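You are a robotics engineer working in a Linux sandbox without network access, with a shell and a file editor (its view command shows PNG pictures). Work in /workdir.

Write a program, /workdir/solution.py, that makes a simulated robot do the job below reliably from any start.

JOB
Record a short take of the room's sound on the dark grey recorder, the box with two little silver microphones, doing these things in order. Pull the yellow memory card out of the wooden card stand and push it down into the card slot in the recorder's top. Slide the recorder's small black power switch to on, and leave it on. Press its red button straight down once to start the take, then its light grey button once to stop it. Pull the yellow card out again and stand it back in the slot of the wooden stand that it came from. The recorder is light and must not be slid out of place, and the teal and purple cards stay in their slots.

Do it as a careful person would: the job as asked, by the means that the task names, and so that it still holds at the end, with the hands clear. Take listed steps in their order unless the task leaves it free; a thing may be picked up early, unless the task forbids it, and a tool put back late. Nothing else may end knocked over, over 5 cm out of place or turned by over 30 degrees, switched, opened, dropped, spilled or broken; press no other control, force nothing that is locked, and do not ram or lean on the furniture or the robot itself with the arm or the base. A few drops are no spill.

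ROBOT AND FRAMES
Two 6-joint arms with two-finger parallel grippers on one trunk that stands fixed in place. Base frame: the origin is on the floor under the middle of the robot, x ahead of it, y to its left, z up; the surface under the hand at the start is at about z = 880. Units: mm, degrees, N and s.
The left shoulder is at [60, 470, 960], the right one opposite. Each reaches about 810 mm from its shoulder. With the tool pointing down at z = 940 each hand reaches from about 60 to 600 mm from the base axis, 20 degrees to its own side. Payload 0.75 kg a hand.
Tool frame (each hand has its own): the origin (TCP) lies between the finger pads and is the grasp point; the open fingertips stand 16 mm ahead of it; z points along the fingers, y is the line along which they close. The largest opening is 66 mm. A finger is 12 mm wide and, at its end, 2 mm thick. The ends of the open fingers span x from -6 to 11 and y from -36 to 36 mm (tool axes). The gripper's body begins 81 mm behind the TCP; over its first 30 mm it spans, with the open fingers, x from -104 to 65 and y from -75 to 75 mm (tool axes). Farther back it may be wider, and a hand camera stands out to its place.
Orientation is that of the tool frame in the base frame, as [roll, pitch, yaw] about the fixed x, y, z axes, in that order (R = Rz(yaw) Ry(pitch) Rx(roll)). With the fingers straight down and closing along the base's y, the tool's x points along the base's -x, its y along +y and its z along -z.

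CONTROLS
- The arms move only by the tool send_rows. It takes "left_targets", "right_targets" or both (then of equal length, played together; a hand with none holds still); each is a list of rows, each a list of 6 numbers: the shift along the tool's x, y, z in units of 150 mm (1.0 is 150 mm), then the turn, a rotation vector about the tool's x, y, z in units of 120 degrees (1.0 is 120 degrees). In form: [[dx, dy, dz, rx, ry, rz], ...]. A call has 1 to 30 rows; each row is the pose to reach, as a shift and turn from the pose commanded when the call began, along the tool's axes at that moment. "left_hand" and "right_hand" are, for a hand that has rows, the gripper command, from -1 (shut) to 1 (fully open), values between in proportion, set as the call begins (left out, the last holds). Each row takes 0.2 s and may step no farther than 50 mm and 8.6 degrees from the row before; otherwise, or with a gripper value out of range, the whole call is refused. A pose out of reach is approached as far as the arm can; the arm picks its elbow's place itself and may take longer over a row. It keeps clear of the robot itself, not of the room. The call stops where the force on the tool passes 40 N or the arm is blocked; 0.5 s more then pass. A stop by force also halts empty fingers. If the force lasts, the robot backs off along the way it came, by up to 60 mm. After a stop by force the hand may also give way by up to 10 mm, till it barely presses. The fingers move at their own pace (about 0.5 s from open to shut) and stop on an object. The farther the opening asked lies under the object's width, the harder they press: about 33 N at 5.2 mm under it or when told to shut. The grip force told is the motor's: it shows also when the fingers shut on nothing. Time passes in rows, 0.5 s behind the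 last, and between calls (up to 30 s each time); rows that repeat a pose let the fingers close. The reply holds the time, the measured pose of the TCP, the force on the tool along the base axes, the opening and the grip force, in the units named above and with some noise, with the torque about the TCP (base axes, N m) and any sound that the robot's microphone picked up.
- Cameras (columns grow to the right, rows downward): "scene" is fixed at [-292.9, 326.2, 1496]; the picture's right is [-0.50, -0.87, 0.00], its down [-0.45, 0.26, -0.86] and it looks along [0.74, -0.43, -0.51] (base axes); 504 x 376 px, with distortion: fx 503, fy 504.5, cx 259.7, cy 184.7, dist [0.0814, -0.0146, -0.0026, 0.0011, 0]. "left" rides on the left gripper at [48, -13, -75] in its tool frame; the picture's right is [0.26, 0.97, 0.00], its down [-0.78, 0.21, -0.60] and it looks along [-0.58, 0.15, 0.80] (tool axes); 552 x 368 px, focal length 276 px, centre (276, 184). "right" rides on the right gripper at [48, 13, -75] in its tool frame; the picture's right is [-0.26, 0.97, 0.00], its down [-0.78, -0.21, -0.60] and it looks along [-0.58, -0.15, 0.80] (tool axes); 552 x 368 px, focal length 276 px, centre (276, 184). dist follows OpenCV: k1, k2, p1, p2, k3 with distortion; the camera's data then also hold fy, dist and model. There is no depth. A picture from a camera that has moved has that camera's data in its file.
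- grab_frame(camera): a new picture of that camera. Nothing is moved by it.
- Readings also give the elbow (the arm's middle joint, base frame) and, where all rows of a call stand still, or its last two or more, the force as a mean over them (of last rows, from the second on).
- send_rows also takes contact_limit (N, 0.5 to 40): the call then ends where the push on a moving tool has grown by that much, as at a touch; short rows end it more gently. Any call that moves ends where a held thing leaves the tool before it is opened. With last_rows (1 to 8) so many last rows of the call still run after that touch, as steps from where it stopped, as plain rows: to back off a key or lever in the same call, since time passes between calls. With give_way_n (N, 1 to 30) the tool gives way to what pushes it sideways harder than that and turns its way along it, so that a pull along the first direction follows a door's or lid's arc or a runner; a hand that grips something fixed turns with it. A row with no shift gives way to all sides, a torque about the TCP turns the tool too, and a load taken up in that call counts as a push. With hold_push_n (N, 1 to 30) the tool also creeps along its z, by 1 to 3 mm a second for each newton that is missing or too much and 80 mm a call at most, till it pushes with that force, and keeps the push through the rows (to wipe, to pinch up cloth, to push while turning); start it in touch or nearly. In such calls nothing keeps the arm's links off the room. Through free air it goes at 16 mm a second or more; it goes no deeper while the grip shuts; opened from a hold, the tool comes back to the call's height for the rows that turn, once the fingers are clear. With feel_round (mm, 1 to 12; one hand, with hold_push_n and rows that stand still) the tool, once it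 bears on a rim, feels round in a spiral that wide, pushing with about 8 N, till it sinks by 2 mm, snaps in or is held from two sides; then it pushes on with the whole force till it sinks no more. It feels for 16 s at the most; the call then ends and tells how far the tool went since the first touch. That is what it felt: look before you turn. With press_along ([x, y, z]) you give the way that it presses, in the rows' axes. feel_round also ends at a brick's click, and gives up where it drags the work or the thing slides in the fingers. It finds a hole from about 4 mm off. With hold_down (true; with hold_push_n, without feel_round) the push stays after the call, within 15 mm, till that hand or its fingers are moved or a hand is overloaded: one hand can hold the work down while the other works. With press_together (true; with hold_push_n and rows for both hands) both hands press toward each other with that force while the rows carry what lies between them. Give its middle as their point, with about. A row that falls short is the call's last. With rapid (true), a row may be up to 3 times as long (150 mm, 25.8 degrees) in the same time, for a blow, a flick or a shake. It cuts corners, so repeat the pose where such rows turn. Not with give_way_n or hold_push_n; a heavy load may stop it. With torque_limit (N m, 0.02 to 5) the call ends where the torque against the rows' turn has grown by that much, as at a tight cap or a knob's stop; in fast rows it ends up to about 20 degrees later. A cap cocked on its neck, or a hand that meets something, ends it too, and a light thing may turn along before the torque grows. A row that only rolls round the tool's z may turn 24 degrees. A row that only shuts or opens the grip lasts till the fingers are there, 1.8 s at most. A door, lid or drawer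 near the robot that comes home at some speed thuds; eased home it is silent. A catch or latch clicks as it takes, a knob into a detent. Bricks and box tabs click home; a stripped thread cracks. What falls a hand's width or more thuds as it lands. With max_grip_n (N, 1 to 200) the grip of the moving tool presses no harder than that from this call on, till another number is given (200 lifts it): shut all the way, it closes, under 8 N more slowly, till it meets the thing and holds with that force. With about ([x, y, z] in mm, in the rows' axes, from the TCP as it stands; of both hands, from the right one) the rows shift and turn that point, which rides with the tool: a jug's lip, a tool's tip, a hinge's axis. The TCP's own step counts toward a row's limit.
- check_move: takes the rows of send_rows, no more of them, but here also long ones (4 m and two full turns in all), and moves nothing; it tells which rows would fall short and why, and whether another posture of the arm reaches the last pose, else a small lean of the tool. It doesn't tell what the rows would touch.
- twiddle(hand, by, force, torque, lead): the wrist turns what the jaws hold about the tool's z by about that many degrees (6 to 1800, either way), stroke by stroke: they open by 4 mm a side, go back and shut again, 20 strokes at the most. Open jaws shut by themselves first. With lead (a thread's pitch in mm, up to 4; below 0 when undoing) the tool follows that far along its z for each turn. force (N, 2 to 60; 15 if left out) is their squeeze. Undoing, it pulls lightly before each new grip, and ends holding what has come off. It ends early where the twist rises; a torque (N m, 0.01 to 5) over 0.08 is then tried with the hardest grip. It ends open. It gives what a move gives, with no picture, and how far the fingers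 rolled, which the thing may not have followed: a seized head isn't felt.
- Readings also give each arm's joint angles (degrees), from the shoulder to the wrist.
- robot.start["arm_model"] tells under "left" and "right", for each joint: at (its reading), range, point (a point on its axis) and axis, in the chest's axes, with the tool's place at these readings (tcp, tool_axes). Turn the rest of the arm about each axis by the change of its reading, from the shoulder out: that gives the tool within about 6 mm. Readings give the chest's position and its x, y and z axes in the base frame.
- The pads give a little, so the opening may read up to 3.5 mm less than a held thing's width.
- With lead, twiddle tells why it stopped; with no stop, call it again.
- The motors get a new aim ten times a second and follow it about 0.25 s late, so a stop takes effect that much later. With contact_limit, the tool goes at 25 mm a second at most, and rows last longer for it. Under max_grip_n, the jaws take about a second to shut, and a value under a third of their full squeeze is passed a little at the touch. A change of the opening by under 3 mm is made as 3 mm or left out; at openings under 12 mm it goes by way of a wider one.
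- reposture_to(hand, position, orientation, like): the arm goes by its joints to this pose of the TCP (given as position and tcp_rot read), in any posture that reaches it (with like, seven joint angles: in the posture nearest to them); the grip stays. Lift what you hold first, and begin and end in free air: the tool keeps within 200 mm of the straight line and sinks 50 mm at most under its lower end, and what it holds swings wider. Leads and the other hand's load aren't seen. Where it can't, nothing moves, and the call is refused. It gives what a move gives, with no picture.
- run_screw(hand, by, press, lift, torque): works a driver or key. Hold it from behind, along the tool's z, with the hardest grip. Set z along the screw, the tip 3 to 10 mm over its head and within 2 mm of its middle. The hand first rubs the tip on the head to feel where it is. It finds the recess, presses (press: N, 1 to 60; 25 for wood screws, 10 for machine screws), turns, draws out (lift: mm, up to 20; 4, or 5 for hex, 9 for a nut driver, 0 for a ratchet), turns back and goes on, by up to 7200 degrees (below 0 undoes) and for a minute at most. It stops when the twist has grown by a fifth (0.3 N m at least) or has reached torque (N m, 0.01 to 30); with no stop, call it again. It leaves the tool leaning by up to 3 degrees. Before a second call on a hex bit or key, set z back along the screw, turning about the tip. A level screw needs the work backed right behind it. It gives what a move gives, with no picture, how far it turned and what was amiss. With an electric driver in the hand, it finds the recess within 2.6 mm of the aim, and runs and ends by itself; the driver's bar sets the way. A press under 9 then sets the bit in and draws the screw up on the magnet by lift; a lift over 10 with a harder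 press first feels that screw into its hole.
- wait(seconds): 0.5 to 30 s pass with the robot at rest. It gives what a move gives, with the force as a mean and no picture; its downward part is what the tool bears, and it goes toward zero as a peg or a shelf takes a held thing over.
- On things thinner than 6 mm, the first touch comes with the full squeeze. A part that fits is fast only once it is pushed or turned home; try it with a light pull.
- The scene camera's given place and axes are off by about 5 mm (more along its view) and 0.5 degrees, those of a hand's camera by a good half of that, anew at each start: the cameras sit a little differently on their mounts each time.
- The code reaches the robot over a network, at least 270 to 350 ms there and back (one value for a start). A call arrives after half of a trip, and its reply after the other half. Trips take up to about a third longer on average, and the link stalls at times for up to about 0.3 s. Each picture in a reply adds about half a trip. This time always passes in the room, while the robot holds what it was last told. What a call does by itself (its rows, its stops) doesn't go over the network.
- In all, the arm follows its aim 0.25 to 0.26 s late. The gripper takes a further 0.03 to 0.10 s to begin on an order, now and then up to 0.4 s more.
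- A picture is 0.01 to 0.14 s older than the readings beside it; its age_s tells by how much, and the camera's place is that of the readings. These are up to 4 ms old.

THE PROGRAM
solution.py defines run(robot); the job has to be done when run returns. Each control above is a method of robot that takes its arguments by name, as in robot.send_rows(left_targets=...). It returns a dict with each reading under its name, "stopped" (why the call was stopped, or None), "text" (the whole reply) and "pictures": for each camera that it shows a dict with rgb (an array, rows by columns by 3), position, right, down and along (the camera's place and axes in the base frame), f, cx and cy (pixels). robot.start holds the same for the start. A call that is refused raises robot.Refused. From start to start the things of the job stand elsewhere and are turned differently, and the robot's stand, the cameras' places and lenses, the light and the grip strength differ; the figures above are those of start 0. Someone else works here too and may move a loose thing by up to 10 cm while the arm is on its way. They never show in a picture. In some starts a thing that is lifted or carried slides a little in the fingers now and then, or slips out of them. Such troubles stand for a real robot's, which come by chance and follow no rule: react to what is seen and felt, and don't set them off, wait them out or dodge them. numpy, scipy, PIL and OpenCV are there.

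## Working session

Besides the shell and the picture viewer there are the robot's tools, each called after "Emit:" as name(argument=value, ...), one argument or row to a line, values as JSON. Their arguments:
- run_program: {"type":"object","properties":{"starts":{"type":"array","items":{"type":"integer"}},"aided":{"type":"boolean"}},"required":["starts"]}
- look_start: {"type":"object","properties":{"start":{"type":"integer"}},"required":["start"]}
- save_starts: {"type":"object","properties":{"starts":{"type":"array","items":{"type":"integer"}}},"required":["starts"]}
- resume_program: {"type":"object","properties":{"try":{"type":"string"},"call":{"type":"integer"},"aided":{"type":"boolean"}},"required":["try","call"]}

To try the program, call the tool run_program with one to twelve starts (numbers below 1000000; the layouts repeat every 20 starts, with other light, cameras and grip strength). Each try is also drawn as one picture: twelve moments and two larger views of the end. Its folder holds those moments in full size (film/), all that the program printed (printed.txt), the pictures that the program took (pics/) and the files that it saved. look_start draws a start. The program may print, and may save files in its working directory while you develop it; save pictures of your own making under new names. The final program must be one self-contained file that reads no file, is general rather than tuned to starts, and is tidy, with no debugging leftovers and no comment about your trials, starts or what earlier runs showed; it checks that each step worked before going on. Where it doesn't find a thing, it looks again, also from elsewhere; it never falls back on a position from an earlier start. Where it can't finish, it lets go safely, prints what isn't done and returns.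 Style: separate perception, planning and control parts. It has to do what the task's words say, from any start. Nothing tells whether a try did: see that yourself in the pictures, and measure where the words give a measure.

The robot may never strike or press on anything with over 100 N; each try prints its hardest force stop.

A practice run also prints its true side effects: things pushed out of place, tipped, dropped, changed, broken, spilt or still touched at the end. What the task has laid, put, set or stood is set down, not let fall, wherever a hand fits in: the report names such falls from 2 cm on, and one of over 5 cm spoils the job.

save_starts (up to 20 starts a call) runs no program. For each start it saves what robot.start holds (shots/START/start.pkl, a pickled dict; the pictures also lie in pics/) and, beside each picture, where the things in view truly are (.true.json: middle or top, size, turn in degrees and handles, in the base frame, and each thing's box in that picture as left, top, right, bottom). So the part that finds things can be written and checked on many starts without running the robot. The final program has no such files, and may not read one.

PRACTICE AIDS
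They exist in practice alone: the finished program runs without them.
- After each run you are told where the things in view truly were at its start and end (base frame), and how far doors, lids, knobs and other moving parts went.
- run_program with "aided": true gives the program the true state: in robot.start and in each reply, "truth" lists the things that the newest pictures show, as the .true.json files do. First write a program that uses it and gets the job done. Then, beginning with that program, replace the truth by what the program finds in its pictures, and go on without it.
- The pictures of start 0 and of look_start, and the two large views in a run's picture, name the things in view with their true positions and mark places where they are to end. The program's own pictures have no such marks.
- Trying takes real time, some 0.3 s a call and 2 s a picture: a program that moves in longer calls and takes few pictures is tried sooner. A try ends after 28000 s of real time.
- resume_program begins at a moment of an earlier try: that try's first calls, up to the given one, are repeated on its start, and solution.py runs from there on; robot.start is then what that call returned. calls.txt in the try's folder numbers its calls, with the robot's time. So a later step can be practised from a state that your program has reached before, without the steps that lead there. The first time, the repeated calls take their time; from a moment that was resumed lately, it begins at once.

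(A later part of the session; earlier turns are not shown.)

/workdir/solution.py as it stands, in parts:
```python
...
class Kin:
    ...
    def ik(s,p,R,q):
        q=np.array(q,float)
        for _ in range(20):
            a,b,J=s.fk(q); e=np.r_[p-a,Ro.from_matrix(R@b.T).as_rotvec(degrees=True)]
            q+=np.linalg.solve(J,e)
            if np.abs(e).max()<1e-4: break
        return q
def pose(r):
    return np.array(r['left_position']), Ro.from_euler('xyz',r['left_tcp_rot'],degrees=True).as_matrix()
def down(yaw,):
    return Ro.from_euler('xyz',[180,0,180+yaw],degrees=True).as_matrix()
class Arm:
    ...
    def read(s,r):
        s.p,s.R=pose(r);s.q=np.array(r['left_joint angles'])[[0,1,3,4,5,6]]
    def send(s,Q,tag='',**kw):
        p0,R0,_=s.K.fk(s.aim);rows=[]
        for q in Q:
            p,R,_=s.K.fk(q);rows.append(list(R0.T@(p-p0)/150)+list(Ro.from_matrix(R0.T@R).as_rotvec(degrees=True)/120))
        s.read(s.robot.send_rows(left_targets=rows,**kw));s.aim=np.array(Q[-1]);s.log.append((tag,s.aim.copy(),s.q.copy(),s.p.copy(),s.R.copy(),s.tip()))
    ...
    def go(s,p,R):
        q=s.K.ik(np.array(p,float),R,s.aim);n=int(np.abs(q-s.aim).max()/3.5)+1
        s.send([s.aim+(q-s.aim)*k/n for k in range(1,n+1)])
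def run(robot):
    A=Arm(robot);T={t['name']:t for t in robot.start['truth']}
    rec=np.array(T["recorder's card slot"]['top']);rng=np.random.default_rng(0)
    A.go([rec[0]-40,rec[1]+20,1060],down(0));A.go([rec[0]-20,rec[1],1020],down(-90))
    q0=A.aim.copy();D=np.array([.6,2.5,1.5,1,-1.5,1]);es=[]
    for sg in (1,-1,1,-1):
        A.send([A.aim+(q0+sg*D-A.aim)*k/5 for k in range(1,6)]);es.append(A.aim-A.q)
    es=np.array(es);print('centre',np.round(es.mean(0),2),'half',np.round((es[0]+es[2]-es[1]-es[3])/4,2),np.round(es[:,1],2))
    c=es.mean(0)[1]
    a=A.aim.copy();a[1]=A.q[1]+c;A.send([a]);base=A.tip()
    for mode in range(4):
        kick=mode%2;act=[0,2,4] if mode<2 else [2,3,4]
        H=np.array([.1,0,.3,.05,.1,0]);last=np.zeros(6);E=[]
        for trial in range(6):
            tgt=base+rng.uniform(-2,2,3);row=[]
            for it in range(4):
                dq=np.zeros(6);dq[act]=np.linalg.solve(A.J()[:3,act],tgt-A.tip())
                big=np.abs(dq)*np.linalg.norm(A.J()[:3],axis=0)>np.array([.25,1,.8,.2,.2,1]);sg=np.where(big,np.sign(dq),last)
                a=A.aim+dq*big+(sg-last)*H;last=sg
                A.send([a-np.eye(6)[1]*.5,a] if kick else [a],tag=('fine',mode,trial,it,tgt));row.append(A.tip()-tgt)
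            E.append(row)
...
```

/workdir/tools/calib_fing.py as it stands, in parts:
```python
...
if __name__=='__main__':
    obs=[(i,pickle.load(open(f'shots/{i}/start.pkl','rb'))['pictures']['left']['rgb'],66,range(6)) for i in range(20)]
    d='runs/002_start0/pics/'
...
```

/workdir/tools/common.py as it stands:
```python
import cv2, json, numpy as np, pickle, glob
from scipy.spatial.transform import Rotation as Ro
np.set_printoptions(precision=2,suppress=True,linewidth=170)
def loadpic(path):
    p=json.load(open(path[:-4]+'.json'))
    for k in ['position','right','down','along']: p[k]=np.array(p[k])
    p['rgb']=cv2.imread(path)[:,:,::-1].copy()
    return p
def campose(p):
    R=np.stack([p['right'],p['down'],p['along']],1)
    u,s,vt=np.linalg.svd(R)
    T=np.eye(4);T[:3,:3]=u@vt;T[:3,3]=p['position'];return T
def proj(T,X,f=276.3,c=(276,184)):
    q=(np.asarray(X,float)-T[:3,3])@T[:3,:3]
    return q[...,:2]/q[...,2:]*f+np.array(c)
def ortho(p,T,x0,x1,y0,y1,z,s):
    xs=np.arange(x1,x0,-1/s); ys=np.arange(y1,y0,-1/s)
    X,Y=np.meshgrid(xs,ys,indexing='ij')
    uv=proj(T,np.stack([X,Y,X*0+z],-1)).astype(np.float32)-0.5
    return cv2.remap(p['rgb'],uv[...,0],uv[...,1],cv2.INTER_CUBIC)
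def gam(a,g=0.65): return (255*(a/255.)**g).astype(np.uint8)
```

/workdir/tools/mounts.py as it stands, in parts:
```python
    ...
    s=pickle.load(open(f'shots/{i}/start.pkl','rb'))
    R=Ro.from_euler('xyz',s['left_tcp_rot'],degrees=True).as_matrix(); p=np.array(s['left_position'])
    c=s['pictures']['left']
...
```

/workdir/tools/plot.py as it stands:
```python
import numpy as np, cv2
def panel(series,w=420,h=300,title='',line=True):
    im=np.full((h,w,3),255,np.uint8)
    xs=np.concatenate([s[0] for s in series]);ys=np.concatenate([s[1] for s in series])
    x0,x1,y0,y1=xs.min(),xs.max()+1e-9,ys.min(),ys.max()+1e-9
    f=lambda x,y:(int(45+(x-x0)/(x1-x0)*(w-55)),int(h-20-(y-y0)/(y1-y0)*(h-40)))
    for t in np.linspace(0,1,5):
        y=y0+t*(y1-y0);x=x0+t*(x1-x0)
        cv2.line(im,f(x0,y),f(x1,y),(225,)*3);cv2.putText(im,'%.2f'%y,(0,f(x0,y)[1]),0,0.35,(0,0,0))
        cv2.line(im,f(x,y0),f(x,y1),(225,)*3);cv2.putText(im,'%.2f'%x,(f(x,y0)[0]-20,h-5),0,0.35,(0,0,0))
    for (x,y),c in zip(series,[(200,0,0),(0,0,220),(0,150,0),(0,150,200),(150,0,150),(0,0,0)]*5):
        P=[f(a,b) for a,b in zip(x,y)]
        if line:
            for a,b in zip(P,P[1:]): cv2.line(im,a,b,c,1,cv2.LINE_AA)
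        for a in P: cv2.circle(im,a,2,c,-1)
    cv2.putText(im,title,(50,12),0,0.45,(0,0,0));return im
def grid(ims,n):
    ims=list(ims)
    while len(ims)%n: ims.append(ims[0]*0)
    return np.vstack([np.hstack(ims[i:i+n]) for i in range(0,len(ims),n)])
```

```bash
cd /workdir; cp solution.py tools/exp_arm.py; python3 - <<'E'
s=open('tools/exp_arm.py').read()
s=s[:s.index('def run(robot)')]
s=s.replace("s.send([s.aim+(q-s.aim)*k/n for k in range(1,n+1)])","Q=[s.aim+(q-s.aim)*k/n for k in range(1,n+1)]\n        for i in range(0,n,30): s.send(Q[i:i+30])")
s+='''
def run(robot):
    A=Arm(robot);T={t['name']:t for t in robot.start['truth']}
    rec=np.array(T["recorder's card slot"]['top']);rng=np.random.default_rng(0)
    A.go([rec[0]-40,rec[1]+20,1060],down(0));A.go([rec[0]-20,rec[1],1020],down(-90))
    q0=A.aim.copy();w=np.eye(6)[5]*1.5
    for j,st,n in [(1,0.3,9),(2,0.2,7),(4,0.12,6),(0,0.06,7),(3,0.1,5)]:
        e=np.eye(6)[j]*st
        for k in list(range(1,n+1))+list(range(n-1,-n-1,-1))+list(range(-n+1,1)):
            a=q0+e*k
            A.send([a+w,a-w,a])
    pickle.dump(A.log,open('log.pkl','wb'))
'''
open('solution.py','w').write(s)
E
```

```text
(no output)
```

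Emit:
run_program(
  starts=[7],
  aided=true,
)

```text
start 7: the program ran to its end; ended at 236 s after 150 calls; force stops 0; side effects: none; picture: runs/006_start7/film.png
truly, at the start (base frame, mm): memory card middle [543.0, 45.0, 902.0], turned -90.0 degrees; recorder's card slot top [588.0, 125.0, 906.0], turned -90.0 degrees; recorder power switch middle [529.0, 120.0, 923.0], slid to 0.0 (shut 0.0, open 12.0); recorder's red button middle [535.0, 235.0, 920.0], slid to -0.0 (shut 0.0, open 2.0); recorder's grey button middle [535.0, 190.0, 920.0], slid to -0.0 (shut 0.0, open 2.0); card stand's left slot top [543.0, 45.0, 886.0], turned -90.0 degrees; effects channel fader middle [367.0, -539.0, 939.0], slid to -0.0 (shut 0.0, open 56.0); aux channel fader middle [365.0, -508.0, 939.0], slid to -0.0 (shut 0.0, open 56.0); main fader middle [369.0, -600.0, 939.0], slid to -0.0 (shut 0.0, open 56.0); computer channel fader middle [364.0, -477.0, 939.0], slid to -0.0 (shut 0.0, open 56.0); keys channel fader middle [363.0, -446.0, 939.0], slid to -0.0 (shut 0.0, open 56.0); headphones middle [490.0, 520.0, 917.0], turned -70.0 degrees; guitar channel fader middle [361.0, -415.0, 939.0], slid to -0.0 (shut 0.0, open 56.0); effects pan knob middle [460.0, -535.0, 951.0], turned to 135.0 degrees (shut 0.0, open 270.0); aux pan knob middle [458.0, -504.0, 951.0], turned to 135.0 degrees (shut 0.0, open 270.0); computer pan knob middle [457.0, -473.0, 951.0], turned to 135.0 degrees (shut 0.0, open 270.0)
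truly, at the end (base frame, mm): memory card middle [543.0, 45.0, 902.0], turned -90.0 degrees; recorder's card slot top [588.0, 125.0, 906.0], turned -90.0 degrees; recorder power switch middle [529.0, 120.0, 923.0], slid to 0.0 (shut 0.0, open 12.0); recorder's red button middle [535.0, 235.0, 920.0], slid to -0.0 (shut 0.0, open 2.0); recorder's grey button middle [535.0, 190.0, 920.0], slid to -0.0 (shut 0.0, open 2.0); card stand's left slot top [543.0, 45.0, 886.0], turned -90.0 degrees; headphones middle [490.0, 520.0, 917.0], turned -70.0 degrees; effects channel fader middle [367.0, -539.0, 939.0], slid to -0.0 (shut 0.0, open 56.0); aux channel fader middle [365.0, -508.0, 939.0], slid to -0.0 (shut 0.0, open 56.0); main fader middle [369.0, -600.0, 939.0], slid to -0.0 (shut 0.0, open 56.0); computer channel fader middle [364.0, -477.0, 939.0], slid to -0.0 (shut 0.0, open 56.0); keys channel fader middle [363.0, -446.0, 939.0], slid to -0.0 (shut 0.0, open 56.0); guitar channel fader middle [361.0, -415.0, 939.0], slid to -0.0 (shut 0.0, open 56.0); effects pan knob middle [460.0, -535.0, 951.0], turned to 135.0 degrees (shut 0.0, open 270.0); aux pan knob middle [458.0, -504.0, 951.0], turned to 135.0 degrees (shut 0.0, open 270.0); computer pan knob middle [457.0, -473.0, 951.0], turned to 135.0 degrees (shut 0.0, open 270.0)
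truly, parts that move: recorder power switch slides from 0 (shut) to 12 (open) mm: 0 at the start, 0 to 0 on the way, 0 at the end; recorder's red button slides from 0 (shut) to 2 (open) mm: -0 at the start, -0 to -0 on the way, -0 at the end; recorder's grey button slides from 0 (shut) to 2 (open) mm: -0 at the start, -0 to -0 on the way, -0 at the end; effects channel fader slides from 0 (shut) to 56 (open) mm: -0 at the start, -0 to -0 on the way, -0 at the end; aux channel fader slides from 0 (shut) to 56 (open) mm: -0 at the start, -0 to -0 on the way, -0 at the end; main fader slides from 0 (shut) to 56 (open) mm: -0 at the start, -0 to -0 on the way, -0 at the end; computer channel fader slides from 0 (shut) to 56 (open) mm: -0 at the start, -0 to -0 on the way, -0 at the end; keys channel fader slides from 0 (shut) to 56 (open) mm: -0 at the start, -0 to -0 on the way, -0 at the end
```

```bash
cd /workdir; python3 - <<'E'
import sys; sys.path.insert(0,'tools')
from common import *
from plot import *
L=pickle.load(open(sorted(glob.glob('runs/*/log.pkl'))[-1],'rb'))[3:]
C=np.array([l[1] for l in L]);Q=np.array([l[2] for l in L]);n=np.arange(len(Q))
cv2.imwrite('pics/a.png',np.vstack([panel([(n,C[:,j]),(n,Q[:,j])],w=1300,h=160,title=f'joint {j} cmd(blue),meas') for j in range(6)]))
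E
```

```text
(no output)
```

View /workdir/pics/a.png

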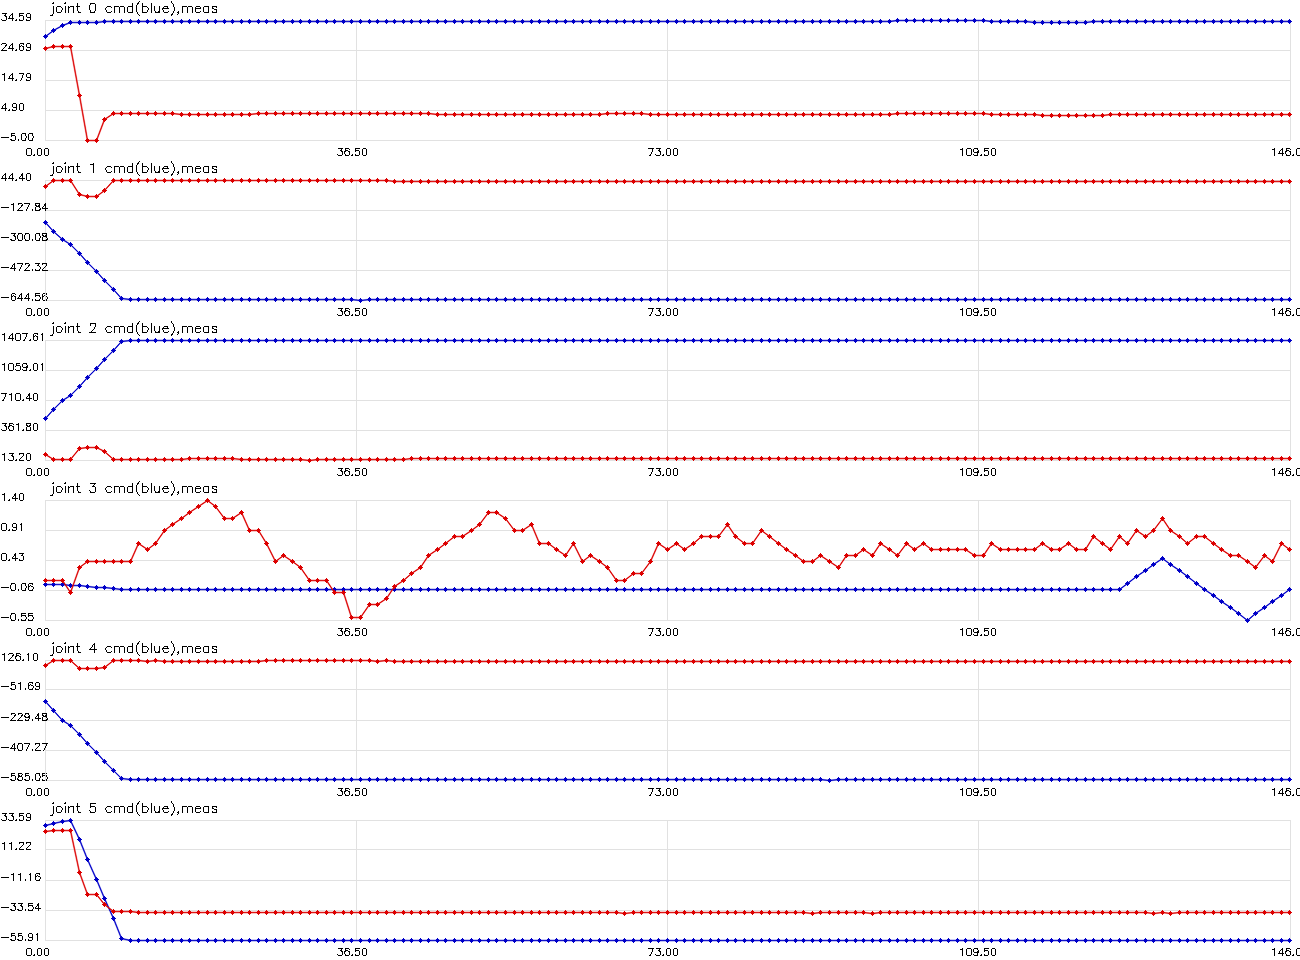

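```bash
cd /workdir
python3 - <<'E'
import sys; sys.path.insert(0,'tools')
from common import *
out=[]
for i in [7,5,1,4]:
    s=pickle.load(open(f'shots/{i}/start.pkl','rb'));p=s['pictures']['scene']
    R=Ro.from_euler('xyz',s['left_tcp_rot'],degrees=True).as_matrix();t=np.array(s['left_position'])
    T=campose(p);K=np.array([[p['f'],0,p['cx']],[0,p['fy'],p['cy']],[0,0,1]])
    xs=np.arange(-180,120,0.6);zs=np.arange(-250,50,0.6)
    X,Z=np.meshgrid(xs,zs);P=np.stack([X,X*0,Z],-1)@R.T+t
    q=(P.reshape(-1,3)-T[:3,3])@T[:3,:3]
    uv=cv2.projectPoints(q,np.zeros(3),np.zeros(3),K,np.array(p['dist'],float))[0].reshape(*X.shape,2).astype(np.float32)
    o=gam(cv2.remap(p['rgb'],uv[...,0],uv[...,1],cv2.INTER_CUBIC),0.5).copy()
    for x in range(-150,120,50): cv2.line(o,(int((x+180)/.6),0),(int((x+180)/.6),500),(255,255,0),1);cv2.putText(o,str(x),(int((x+180)/.6),12),0,.4,(255,0,0))
    for z in range(-200,50,50): cv2.line(o,(0,int((z+250)/.6)),(500,int((z+250)/.6)),(255,255,0),1);cv2.putText(o,str(z),(0,int((z+250)/.6)),0,.4,(255,0,0))
    out.append(o);print(i,R.T@(T[:3,3]-t))
cv2.imwrite('pics/a.png',np.hstack(out[:3])[:,:,::-1])
E
```

```text
7 [  -40.54 -1118.74  -597.77]
5 [  473.95 -1246.58  -665.75]
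1 [ 175.18 -969.85 -679.89]
4 [ -69.6   153.48 -565.67]
```

View /workdir/pics/a.png

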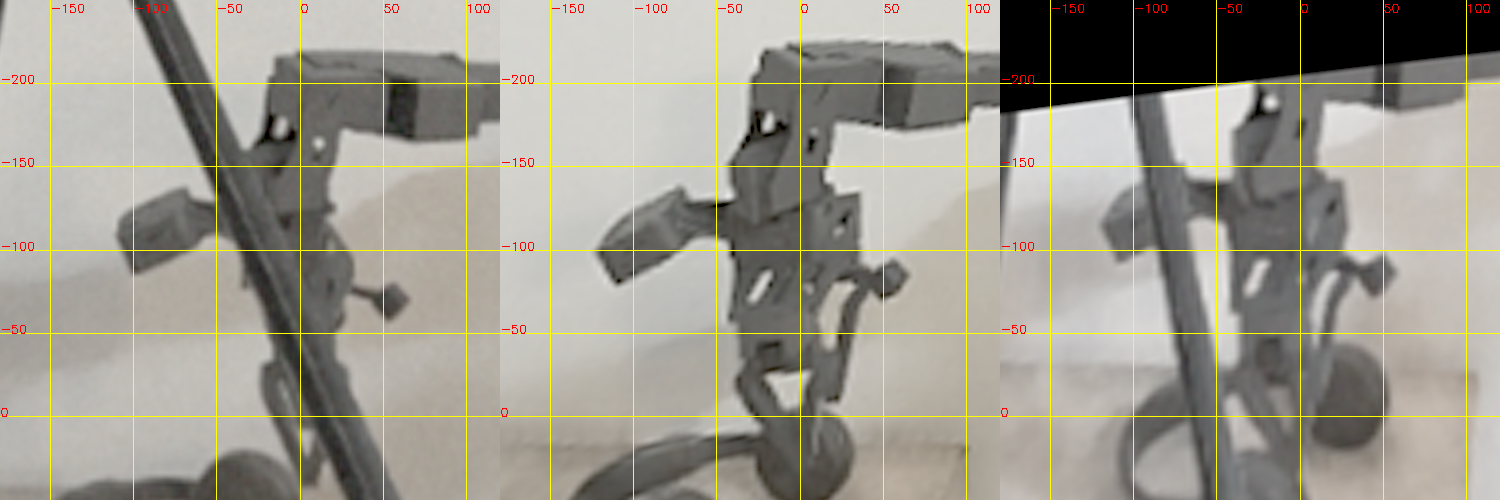

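```bash
cd /workdir
python3 - <<'E'
s=open('solution.py').read()
s=s[:s.index('def run(robot)')]
s+='''
def run(robot):
    A=Arm(robot);T={t['name']:t for t in robot.start['truth']}
    rec=np.array(T["recorder's card slot"]['top']);card=np.array(T["memory card"]['centre'])
    L=down(90)@Ro.from_euler('y',35,degrees=True).as_matrix()
    A.go([rec[0]-130,rec[1]+80,1060],down(0));robot.grab_frame(camera='left')
    A.go([rec[0]-100,rec[1]+60,1030],down(90));A.go([rec[0]-40,rec[1]+20,1010],L);A.go([card[0],card[1]+8,975],L);robot.grab_frame(camera='left');print(A.q)
    A.go([card[0],card[1]+8,950],L);robot.grab_frame(camera='left');robot.grab_frame(camera='scene');print(A.q)
    A.go([card[0],card[1]+8,975],L)
    A.go([rec[0],rec[1]+8,975],L);robot.grab_frame(camera='left');print(A.q)
    A.go([rec[0]-10,rec[1]+8,990],L);A.log=[];print(A.q)
    q0=A.aim.copy();w=np.eye(6)[5]*1.5
    for j,st,n in [(1,0.3,8),(2,0.2,7),(4,0.12,6),(0,0.06,7),(3,0.1,5)]:
        e=np.eye(6)[j]*st
        for k in list(range(1,n+1))+list(range(n-1,-n-1,-1))+list(range(-n+1,1)):
            a=q0+e*k
            A.send([a+w,a-w,a])
    pickle.dump(A.log,open('log.pkl','wb'))
'''
s=s.replace("q+=np.linalg.solve(J,e)","d=np.linalg.solve(J,e);q+=d*min(1,10/np.abs(d).max())").replace("range(20)","range(60)").replace("        return q\n","        else: raise ValueError('ik')\n        return q\n")
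open('solution.py','w').write(s)
E
```

```text
(no output)
```

Emit:
run_program(
  starts=[7],
  aided=true,
)

```text
start 7: the program ran to its end; ended at 210 s after 145 calls; force stops 0; side effects: none; picture: runs/007_start7/film.png
truly, at the start (base frame, mm): memory card middle [543.0, 45.0, 902.0], turned -90.0 degrees; recorder's card slot top [588.0, 125.0, 906.0], turned -90.0 degrees; recorder power switch middle [529.0, 120.0, 923.0], slid to 0.0 (shut 0.0, open 12.0); recorder's red button middle [535.0, 235.0, 920.0], slid to -0.0 (shut 0.0, open 2.0); recorder's grey button middle [535.0, 190.0, 920.0], slid to -0.0 (shut 0.0, open 2.0); card stand's left slot top [543.0, 45.0, 886.0], turned -90.0 degrees; effects channel fader middle [367.0, -539.0, 939.0], slid to -0.0 (shut 0.0, open 56.0); aux channel fader middle [365.0, -508.0, 939.0], slid to -0.0 (shut 0.0, open 56.0); main fader middle [369.0, -600.0, 939.0], slid to -0.0 (shut 0.0, open 56.0); computer channel fader middle [364.0, -477.0, 939.0], slid to -0.0 (shut 0.0, open 56.0); keys channel fader middle [363.0, -446.0, 939.0], slid to -0.0 (shut 0.0, open 56.0); headphones middle [490.0, 520.0, 917.0], turned -70.0 degrees; guitar channel fader middle [361.0, -415.0, 939.0], slid to -0.0 (shut 0.0, open 56.0); effects pan knob middle [460.0, -535.0, 951.0], turned to 135.0 degrees (shut 0.0, open 270.0); aux pan knob middle [458.0, -504.0, 951.0], turned to 135.0 degrees (shut 0.0, open 270.0); computer pan knob middle [457.0, -473.0, 951.0], turned to 135.0 degrees (shut 0.0, open 270.0)
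truly, at the end (base frame, mm): memory card middle [543.0, 45.0, 902.0], turned -90.0 degrees; recorder's card slot top [588.0, 125.0, 906.0], turned -90.0 degrees; recorder power switch middle [529.0, 120.0, 923.0], slid to 0.0 (shut 0.0, open 12.0); recorder's red button middle [535.0, 235.0, 920.0], slid to -0.0 (shut 0.0, open 2.0); recorder's grey button middle [535.0, 190.0, 920.0], slid to -0.0 (shut 0.0, open 2.0); card stand's left slot top [543.0, 45.0, 886.0], turned -90.0 degrees; desk recorder middle [587.0, 180.0, 899.0], turned -90.0 degrees; memory card middle [543.0, 0.0, 902.0], turned -90.0 degrees; card stand middle [543.0, 0.0, 889.0], turned -90.0 degrees; memory card middle [543.0, -45.0, 902.0], turned -90.0 degrees; effects channel fader middle [367.0, -539.0, 939.0], slid to -0.0 (shut 0.0, open 56.0); aux channel fader middle [365.0, -508.0, 939.0], slid to -0.0 (shut 0.0, open 56.0); main fader middle [369.0, -600.0, 939.0], slid to -0.0 (shut 0.0, open 56.0); computer channel fader middle [364.0, -477.0, 939.0], slid to -0.0 (shut 0.0, open 56.0); keys channel fader middle [363.0, -446.0, 939.0], slid to -0.0 (shut 0.0, open 56.0); guitar channel fader middle [361.0, -415.0, 939.0], slid to -0.0 (shut 0.0, open 56.0)
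truly, parts that move: recorder power switch slides from 0 (shut) to 12 (open) mm: 0 at the start, 0 to 0 on the way, 0 at the end; recorder's red button slides from 0 (shut) to 2 (open) mm: -0 at the start, -0 to -0 on the way, -0 at the end; recorder's grey button slides from 0 (shut) to 2 (open) mm: -0 at the start, -0 to -0 on the way, -0 at the end; effects channel fader slides from 0 (shut) to 56 (open) mm: -0 at the start, -0 to -0 on the way, -0 at the end; aux channel fader slides from 0 (shut) to 56 (open) mm: -0 at the start, -0 to -0 on the way, -0 at the end; main fader slides from 0 (shut) to 56 (open) mm: -0 at the start, -0 to -0 on the way, -0 at the end; computer channel fader slides from 0 (shut) to 56 (open) mm: -0 at the start, -0 to -0 on the way, -0 at the end; keys channel fader slides from 0 (shut) to 56 (open) mm: -0 at the start, -0 to -0 on the way, -0 at the end
[ 32.   52.9  28.1  29.3  80.5 121.9]
[ 32.   52.   34.   29.6  75.5 119.2]
[ 23.2  54.6  24.7  31.5  86.  115.3]
[ 23.2  53.   29.3  31.5  85.  114.7]
```

```bash
cd /workdir; python3 - <<'E'
import sys; sys.path.insert(0,'tools')
from common import *
from plot import *
f=sorted(glob.glob('runs/*/log.pkl'))[-1];print(f)
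L=pickle.load(open(f,'rb'))
C=np.array([l[1] for l in L]);Q=np.array([l[2] for l in L]);n=np.arange(len(Q))
a=np.vstack([panel([(n,C[:,j]),(n,Q[:,j])],w=1000,h=184,title=f'joint {j} cmd(blue),meas') for j in range(6)])
b=np.vstack([gam(cv2.imread(g)) for g in sorted(glob.glob(f[:-7]+'pics/*left.png'))[-3:]])
cv2.imwrite('pics/a.png',np.hstack([a,b]))
E
```

```text
runs/007_start7/log.pkl
```

View /workdir/pics/a.png

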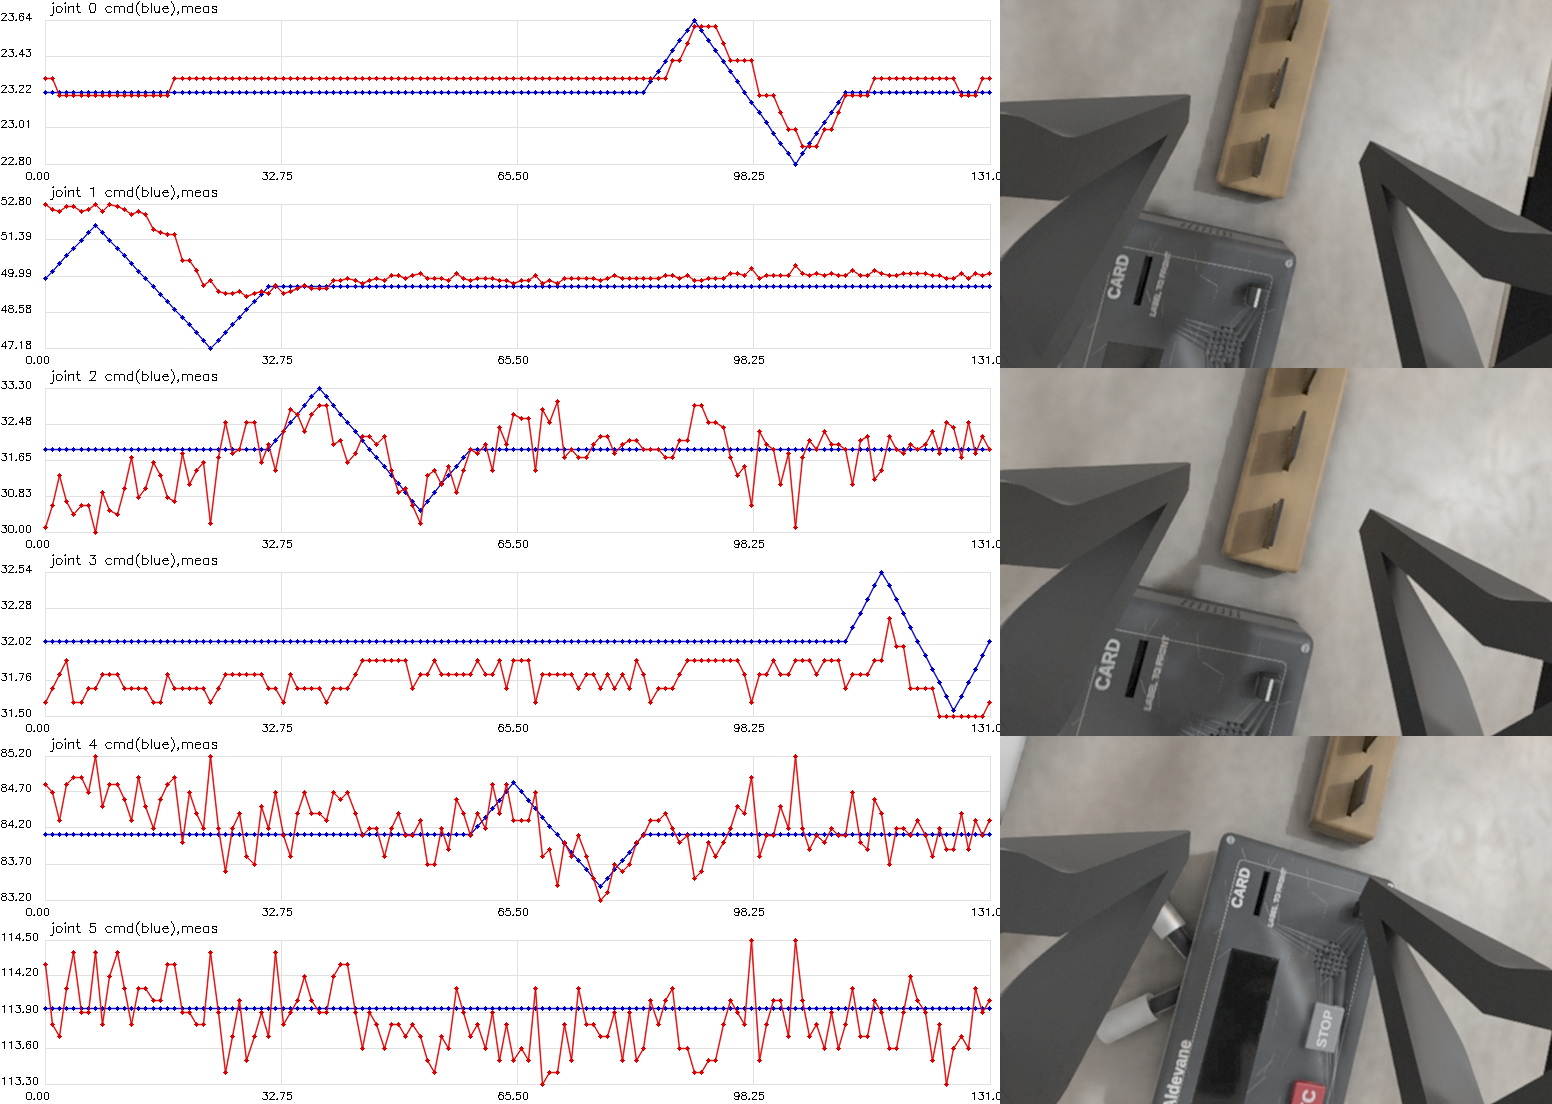

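```bash
cd /workdir; ls; ls runs tools src
```

```text
pics
runs
shots
solution.py
src
start0
tools
runs:
002_start0
003_start0
004_start0
005_start2
005_start7
006_start7
007_start7

src:

tools:
calib_fing.py
calib_rec.py
common.py
exp_arm.py
fing.pkl
fit0.py
kin.py
mounts.py
plot.py
poses002.pkl
sheet.py
```

```bash
cd /workdir; cat solution.py; echo ------; cat tools/common.py tools/kin.py
```

```text
import numpy as np, pickle
from scipy.spatial.transform import Rotation as Ro
import numpy as np
from scipy.spatial.transform import Rotation as Ro
class Kin:
    def __init__(s,m,chest):
        k=[0,1,3,4,5,6]
        s.at=np.array(m['at'])[k]; s.pt=np.array(m['point'])[k]+chest; s.ax=np.array(m['axis'])[k]; s.ax/=np.linalg.norm(s.ax,axis=1)[:,None]
        s.p0=np.array(m['tcp'])+chest; u,_,v=np.linalg.svd(np.array(m['tool_axes']).T); s.R0=u@v
    def fk(s,q):
        R=np.eye(3);t=np.zeros(3);A=[];B=[]
        for a,p,d in zip(s.ax,s.pt,np.radians(q-s.at)):
            A.append(R@a);B.append(R@p+t)
            Q=Ro.from_rotvec(a*d).as_matrix(); t=t+R@(p-Q@p); R=R@Q
        p=R@s.p0+t;A=np.array(A);B=np.array(B)
        J=np.vstack([np.cross(A,p-B).T*np.pi/180,A.T])
        return p,R@s.R0,J
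    def ik(s,p,R,q):
        q=np.array(q,float)
        for _ in range(60):
            a,b,J=s.fk(q); e=np.r_[p-a,Ro.from_matrix(R@b.T).as_rotvec(degrees=True)]
            d=np.linalg.solve(J,e);q+=d*min(1,10/np.abs(d).max())
            if np.abs(e).max()<1e-4: break
        else: raise ValueError('ik')
        return q
def pose(r):
    return np.array(r['left_position']), Ro.from_euler('xyz',r['left_tcp_rot'],degrees=True).as_matrix()
def down(yaw,):
    return Ro.from_euler('xyz',[180,0,180+yaw],degrees=True).as_matrix()
class Arm:
    def __init__(s,robot):
        s.robot=robot;r=robot.start;s.K=Kin(r['arm_model']['left'],np.array(r['chest position']));s.read(r);s.aim=s.K.ik(s.p,s.R,s.q);s.log=[]
    def read(s,r):
        s.p,s.R=pose(r);s.q=np.array(r['left_joint angles'])[[0,1,3,4,5,6]]
    def send(s,Q,tag='',**kw):
        p0,R0,_=s.K.fk(s.aim);rows=[]
        for q in Q:
            p,R,_=s.K.fk(q);rows.append(list(R0.T@(p-p0)/150)+list(Ro.from_matrix(R0.T@R).as_rotvec(degrees=True)/120))
        s.read(s.robot.send_rows(left_targets=rows,**kw));s.aim=np.array(Q[-1]);s.log.append((tag,s.aim.copy(),s.q.copy(),s.p.copy(),s.R.copy(),s.tip()))
    def tip(s): return s.p+s.R@[0,0,30]
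    def J(s):
        p,R,J=s.K.fk(s.q);J=J.copy();J[:3]+=np.cross(J[3:].T*np.pi/180,R@[0,0,30]).T;return J
    def go(s,p,R):
        q=s.K.ik(np.array(p,float),R,s.aim);n=int(np.abs(q-s.aim).max()/3.5)+1
        Q=[s.aim+(q-s.aim)*k/n for k in range(1,n+1)]
        for i in range(0,n,30): s.send(Q[i:i+30])


def run(robot):
    A=Arm(robot);T={t['name']:t for t in robot.start['truth']}
    rec=np.array(T["recorder's card slot"]['top']);card=np.array(T["memory card"]['centre'])
    L=down(90)@Ro.from_euler('y',35,degrees=True).as_matrix()
    A.go([rec[0]-130,rec[1]+80,1060],down(0));robot.grab_frame(camera='left')
    A.go([rec[0]-100,rec[1]+60,1030],down(90));A.go([rec[0]-40,rec[1]+20,1010],L);A.go([card[0],card[1]+8,975],L);robot.grab_frame(camera='left');print(A.q)
    A.go([card[0],card[1]+8,950],L);robot.grab_frame(camera='left');robot.grab_frame(camera='scene');print(A.q)
    A.go([card[0],card[1]+8,975],L)
    A.go([rec[0],rec[1]+8,975],L);robot.grab_frame(camera='left');print(A.q)
    A.go([rec[0]-10,rec[1]+8,990],L);A.log=[];print(A.q)
    q0=A.aim.copy();w=np.eye(6)[5]*1.5
    for j,st,n in [(1,0.3,8),(2,0.2,7),(4,0.12,6),(0,0.06,7),(3,0.1,5)]:
        e=np.eye(6)[j]*st
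        for k in list(range(1,n+1))+list(range(n-1,-n-1,-1))+list(range(-n+1,1)):
            a=q0+e*k
            A.send([a+w,a-w,a])
    pickle.dump(A.log,open('log.pkl','wb'))
------
import cv2, json, numpy as np, pickle, glob
from scipy.spatial.transform import Rotation as Ro
np.set_printoptions(precision=2,suppress=True,linewidth=170)
def loadpic(path):
    p=json.load(open(path[:-4]+'.json'))
    for k in ['position','right','down','along']: p[k]=np.array(p[k])
    p['rgb']=cv2.imread(path)[:,:,::-1].copy()
    return p
def campose(p):
    R=np.stack([p['right'],p['down'],p['along']],1)
    u,s,vt=np.linalg.svd(R)
    T=np.eye(4);T[:3,:3]=u@vt;T[:3,3]=p['position'];return T
def proj(T,X,f=276.3,c=(276,184)):
    q=(np.asarray(X,float)-T[:3,3])@T[:3,:3]
    return q[...,:2]/q[...,2:]*f+np.array(c)
def ortho(p,T,x0,x1,y0,y1,z,s):
    xs=np.arange(x1,x0,-1/s); ys=np.arange(y1,y0,-1/s)
    X,Y=np.meshgrid(xs,ys,indexing='ij')
    uv=proj(T,np.stack([X,Y,X*0+z],-1)).astype(np.float32)-0.5
    return cv2.remap(p['rgb'],uv[...,0],uv[...,1],cv2.INTER_CUBIC)
def gam(a,g=0.65): return (255*(a/255.)**g).astype(np.uint8)
import numpy as np
from scipy.spatial.transform import Rotation as Ro
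class Kin:
    def __init__(s,m,chest):
        k=[0,1,3,4,5,6]
        s.at=np.array(m['at'])[k]; s.pt=np.array(m['point'])[k]+chest; s.ax=np.array(m['axis'])[k]; s.ax/=np.linalg.norm(s.ax,axis=1)[:,None]
        s.p0=np.array(m['tcp'])+chest; u,_,v=np.linalg.svd(np.array(m['tool_axes']).T); s.R0=u@v
    def fk(s,q):
        R=np.eye(3);t=np.zeros(3);A=[];B=[]
        for a,p,d in zip(s.ax,s.pt,np.radians(q-s.at)):
            A.append(R@a);B.append(R@p+t)
            Q=Ro.from_rotvec(a*d).as_matrix(); t=t+R@(p-Q@p); R=R@Q
        p=R@s.p0+t;A=np.array(A);B=np.array(B)
        J=np.vstack([np.cross(A,p-B).T*np.pi/180,A.T])
        return p,R@s.R0,J
    def ik(s,p,R,q):
        q=np.array(q,float)
        for _ in range(20):
            a,b,J=s.fk(q); e=np.r_[p-a,Ro.from_matrix(R@b.T).as_rotvec(degrees=True)]
            q+=np.linalg.solve(J,e)
            if np.abs(e).max()<1e-4: break
        return q
```

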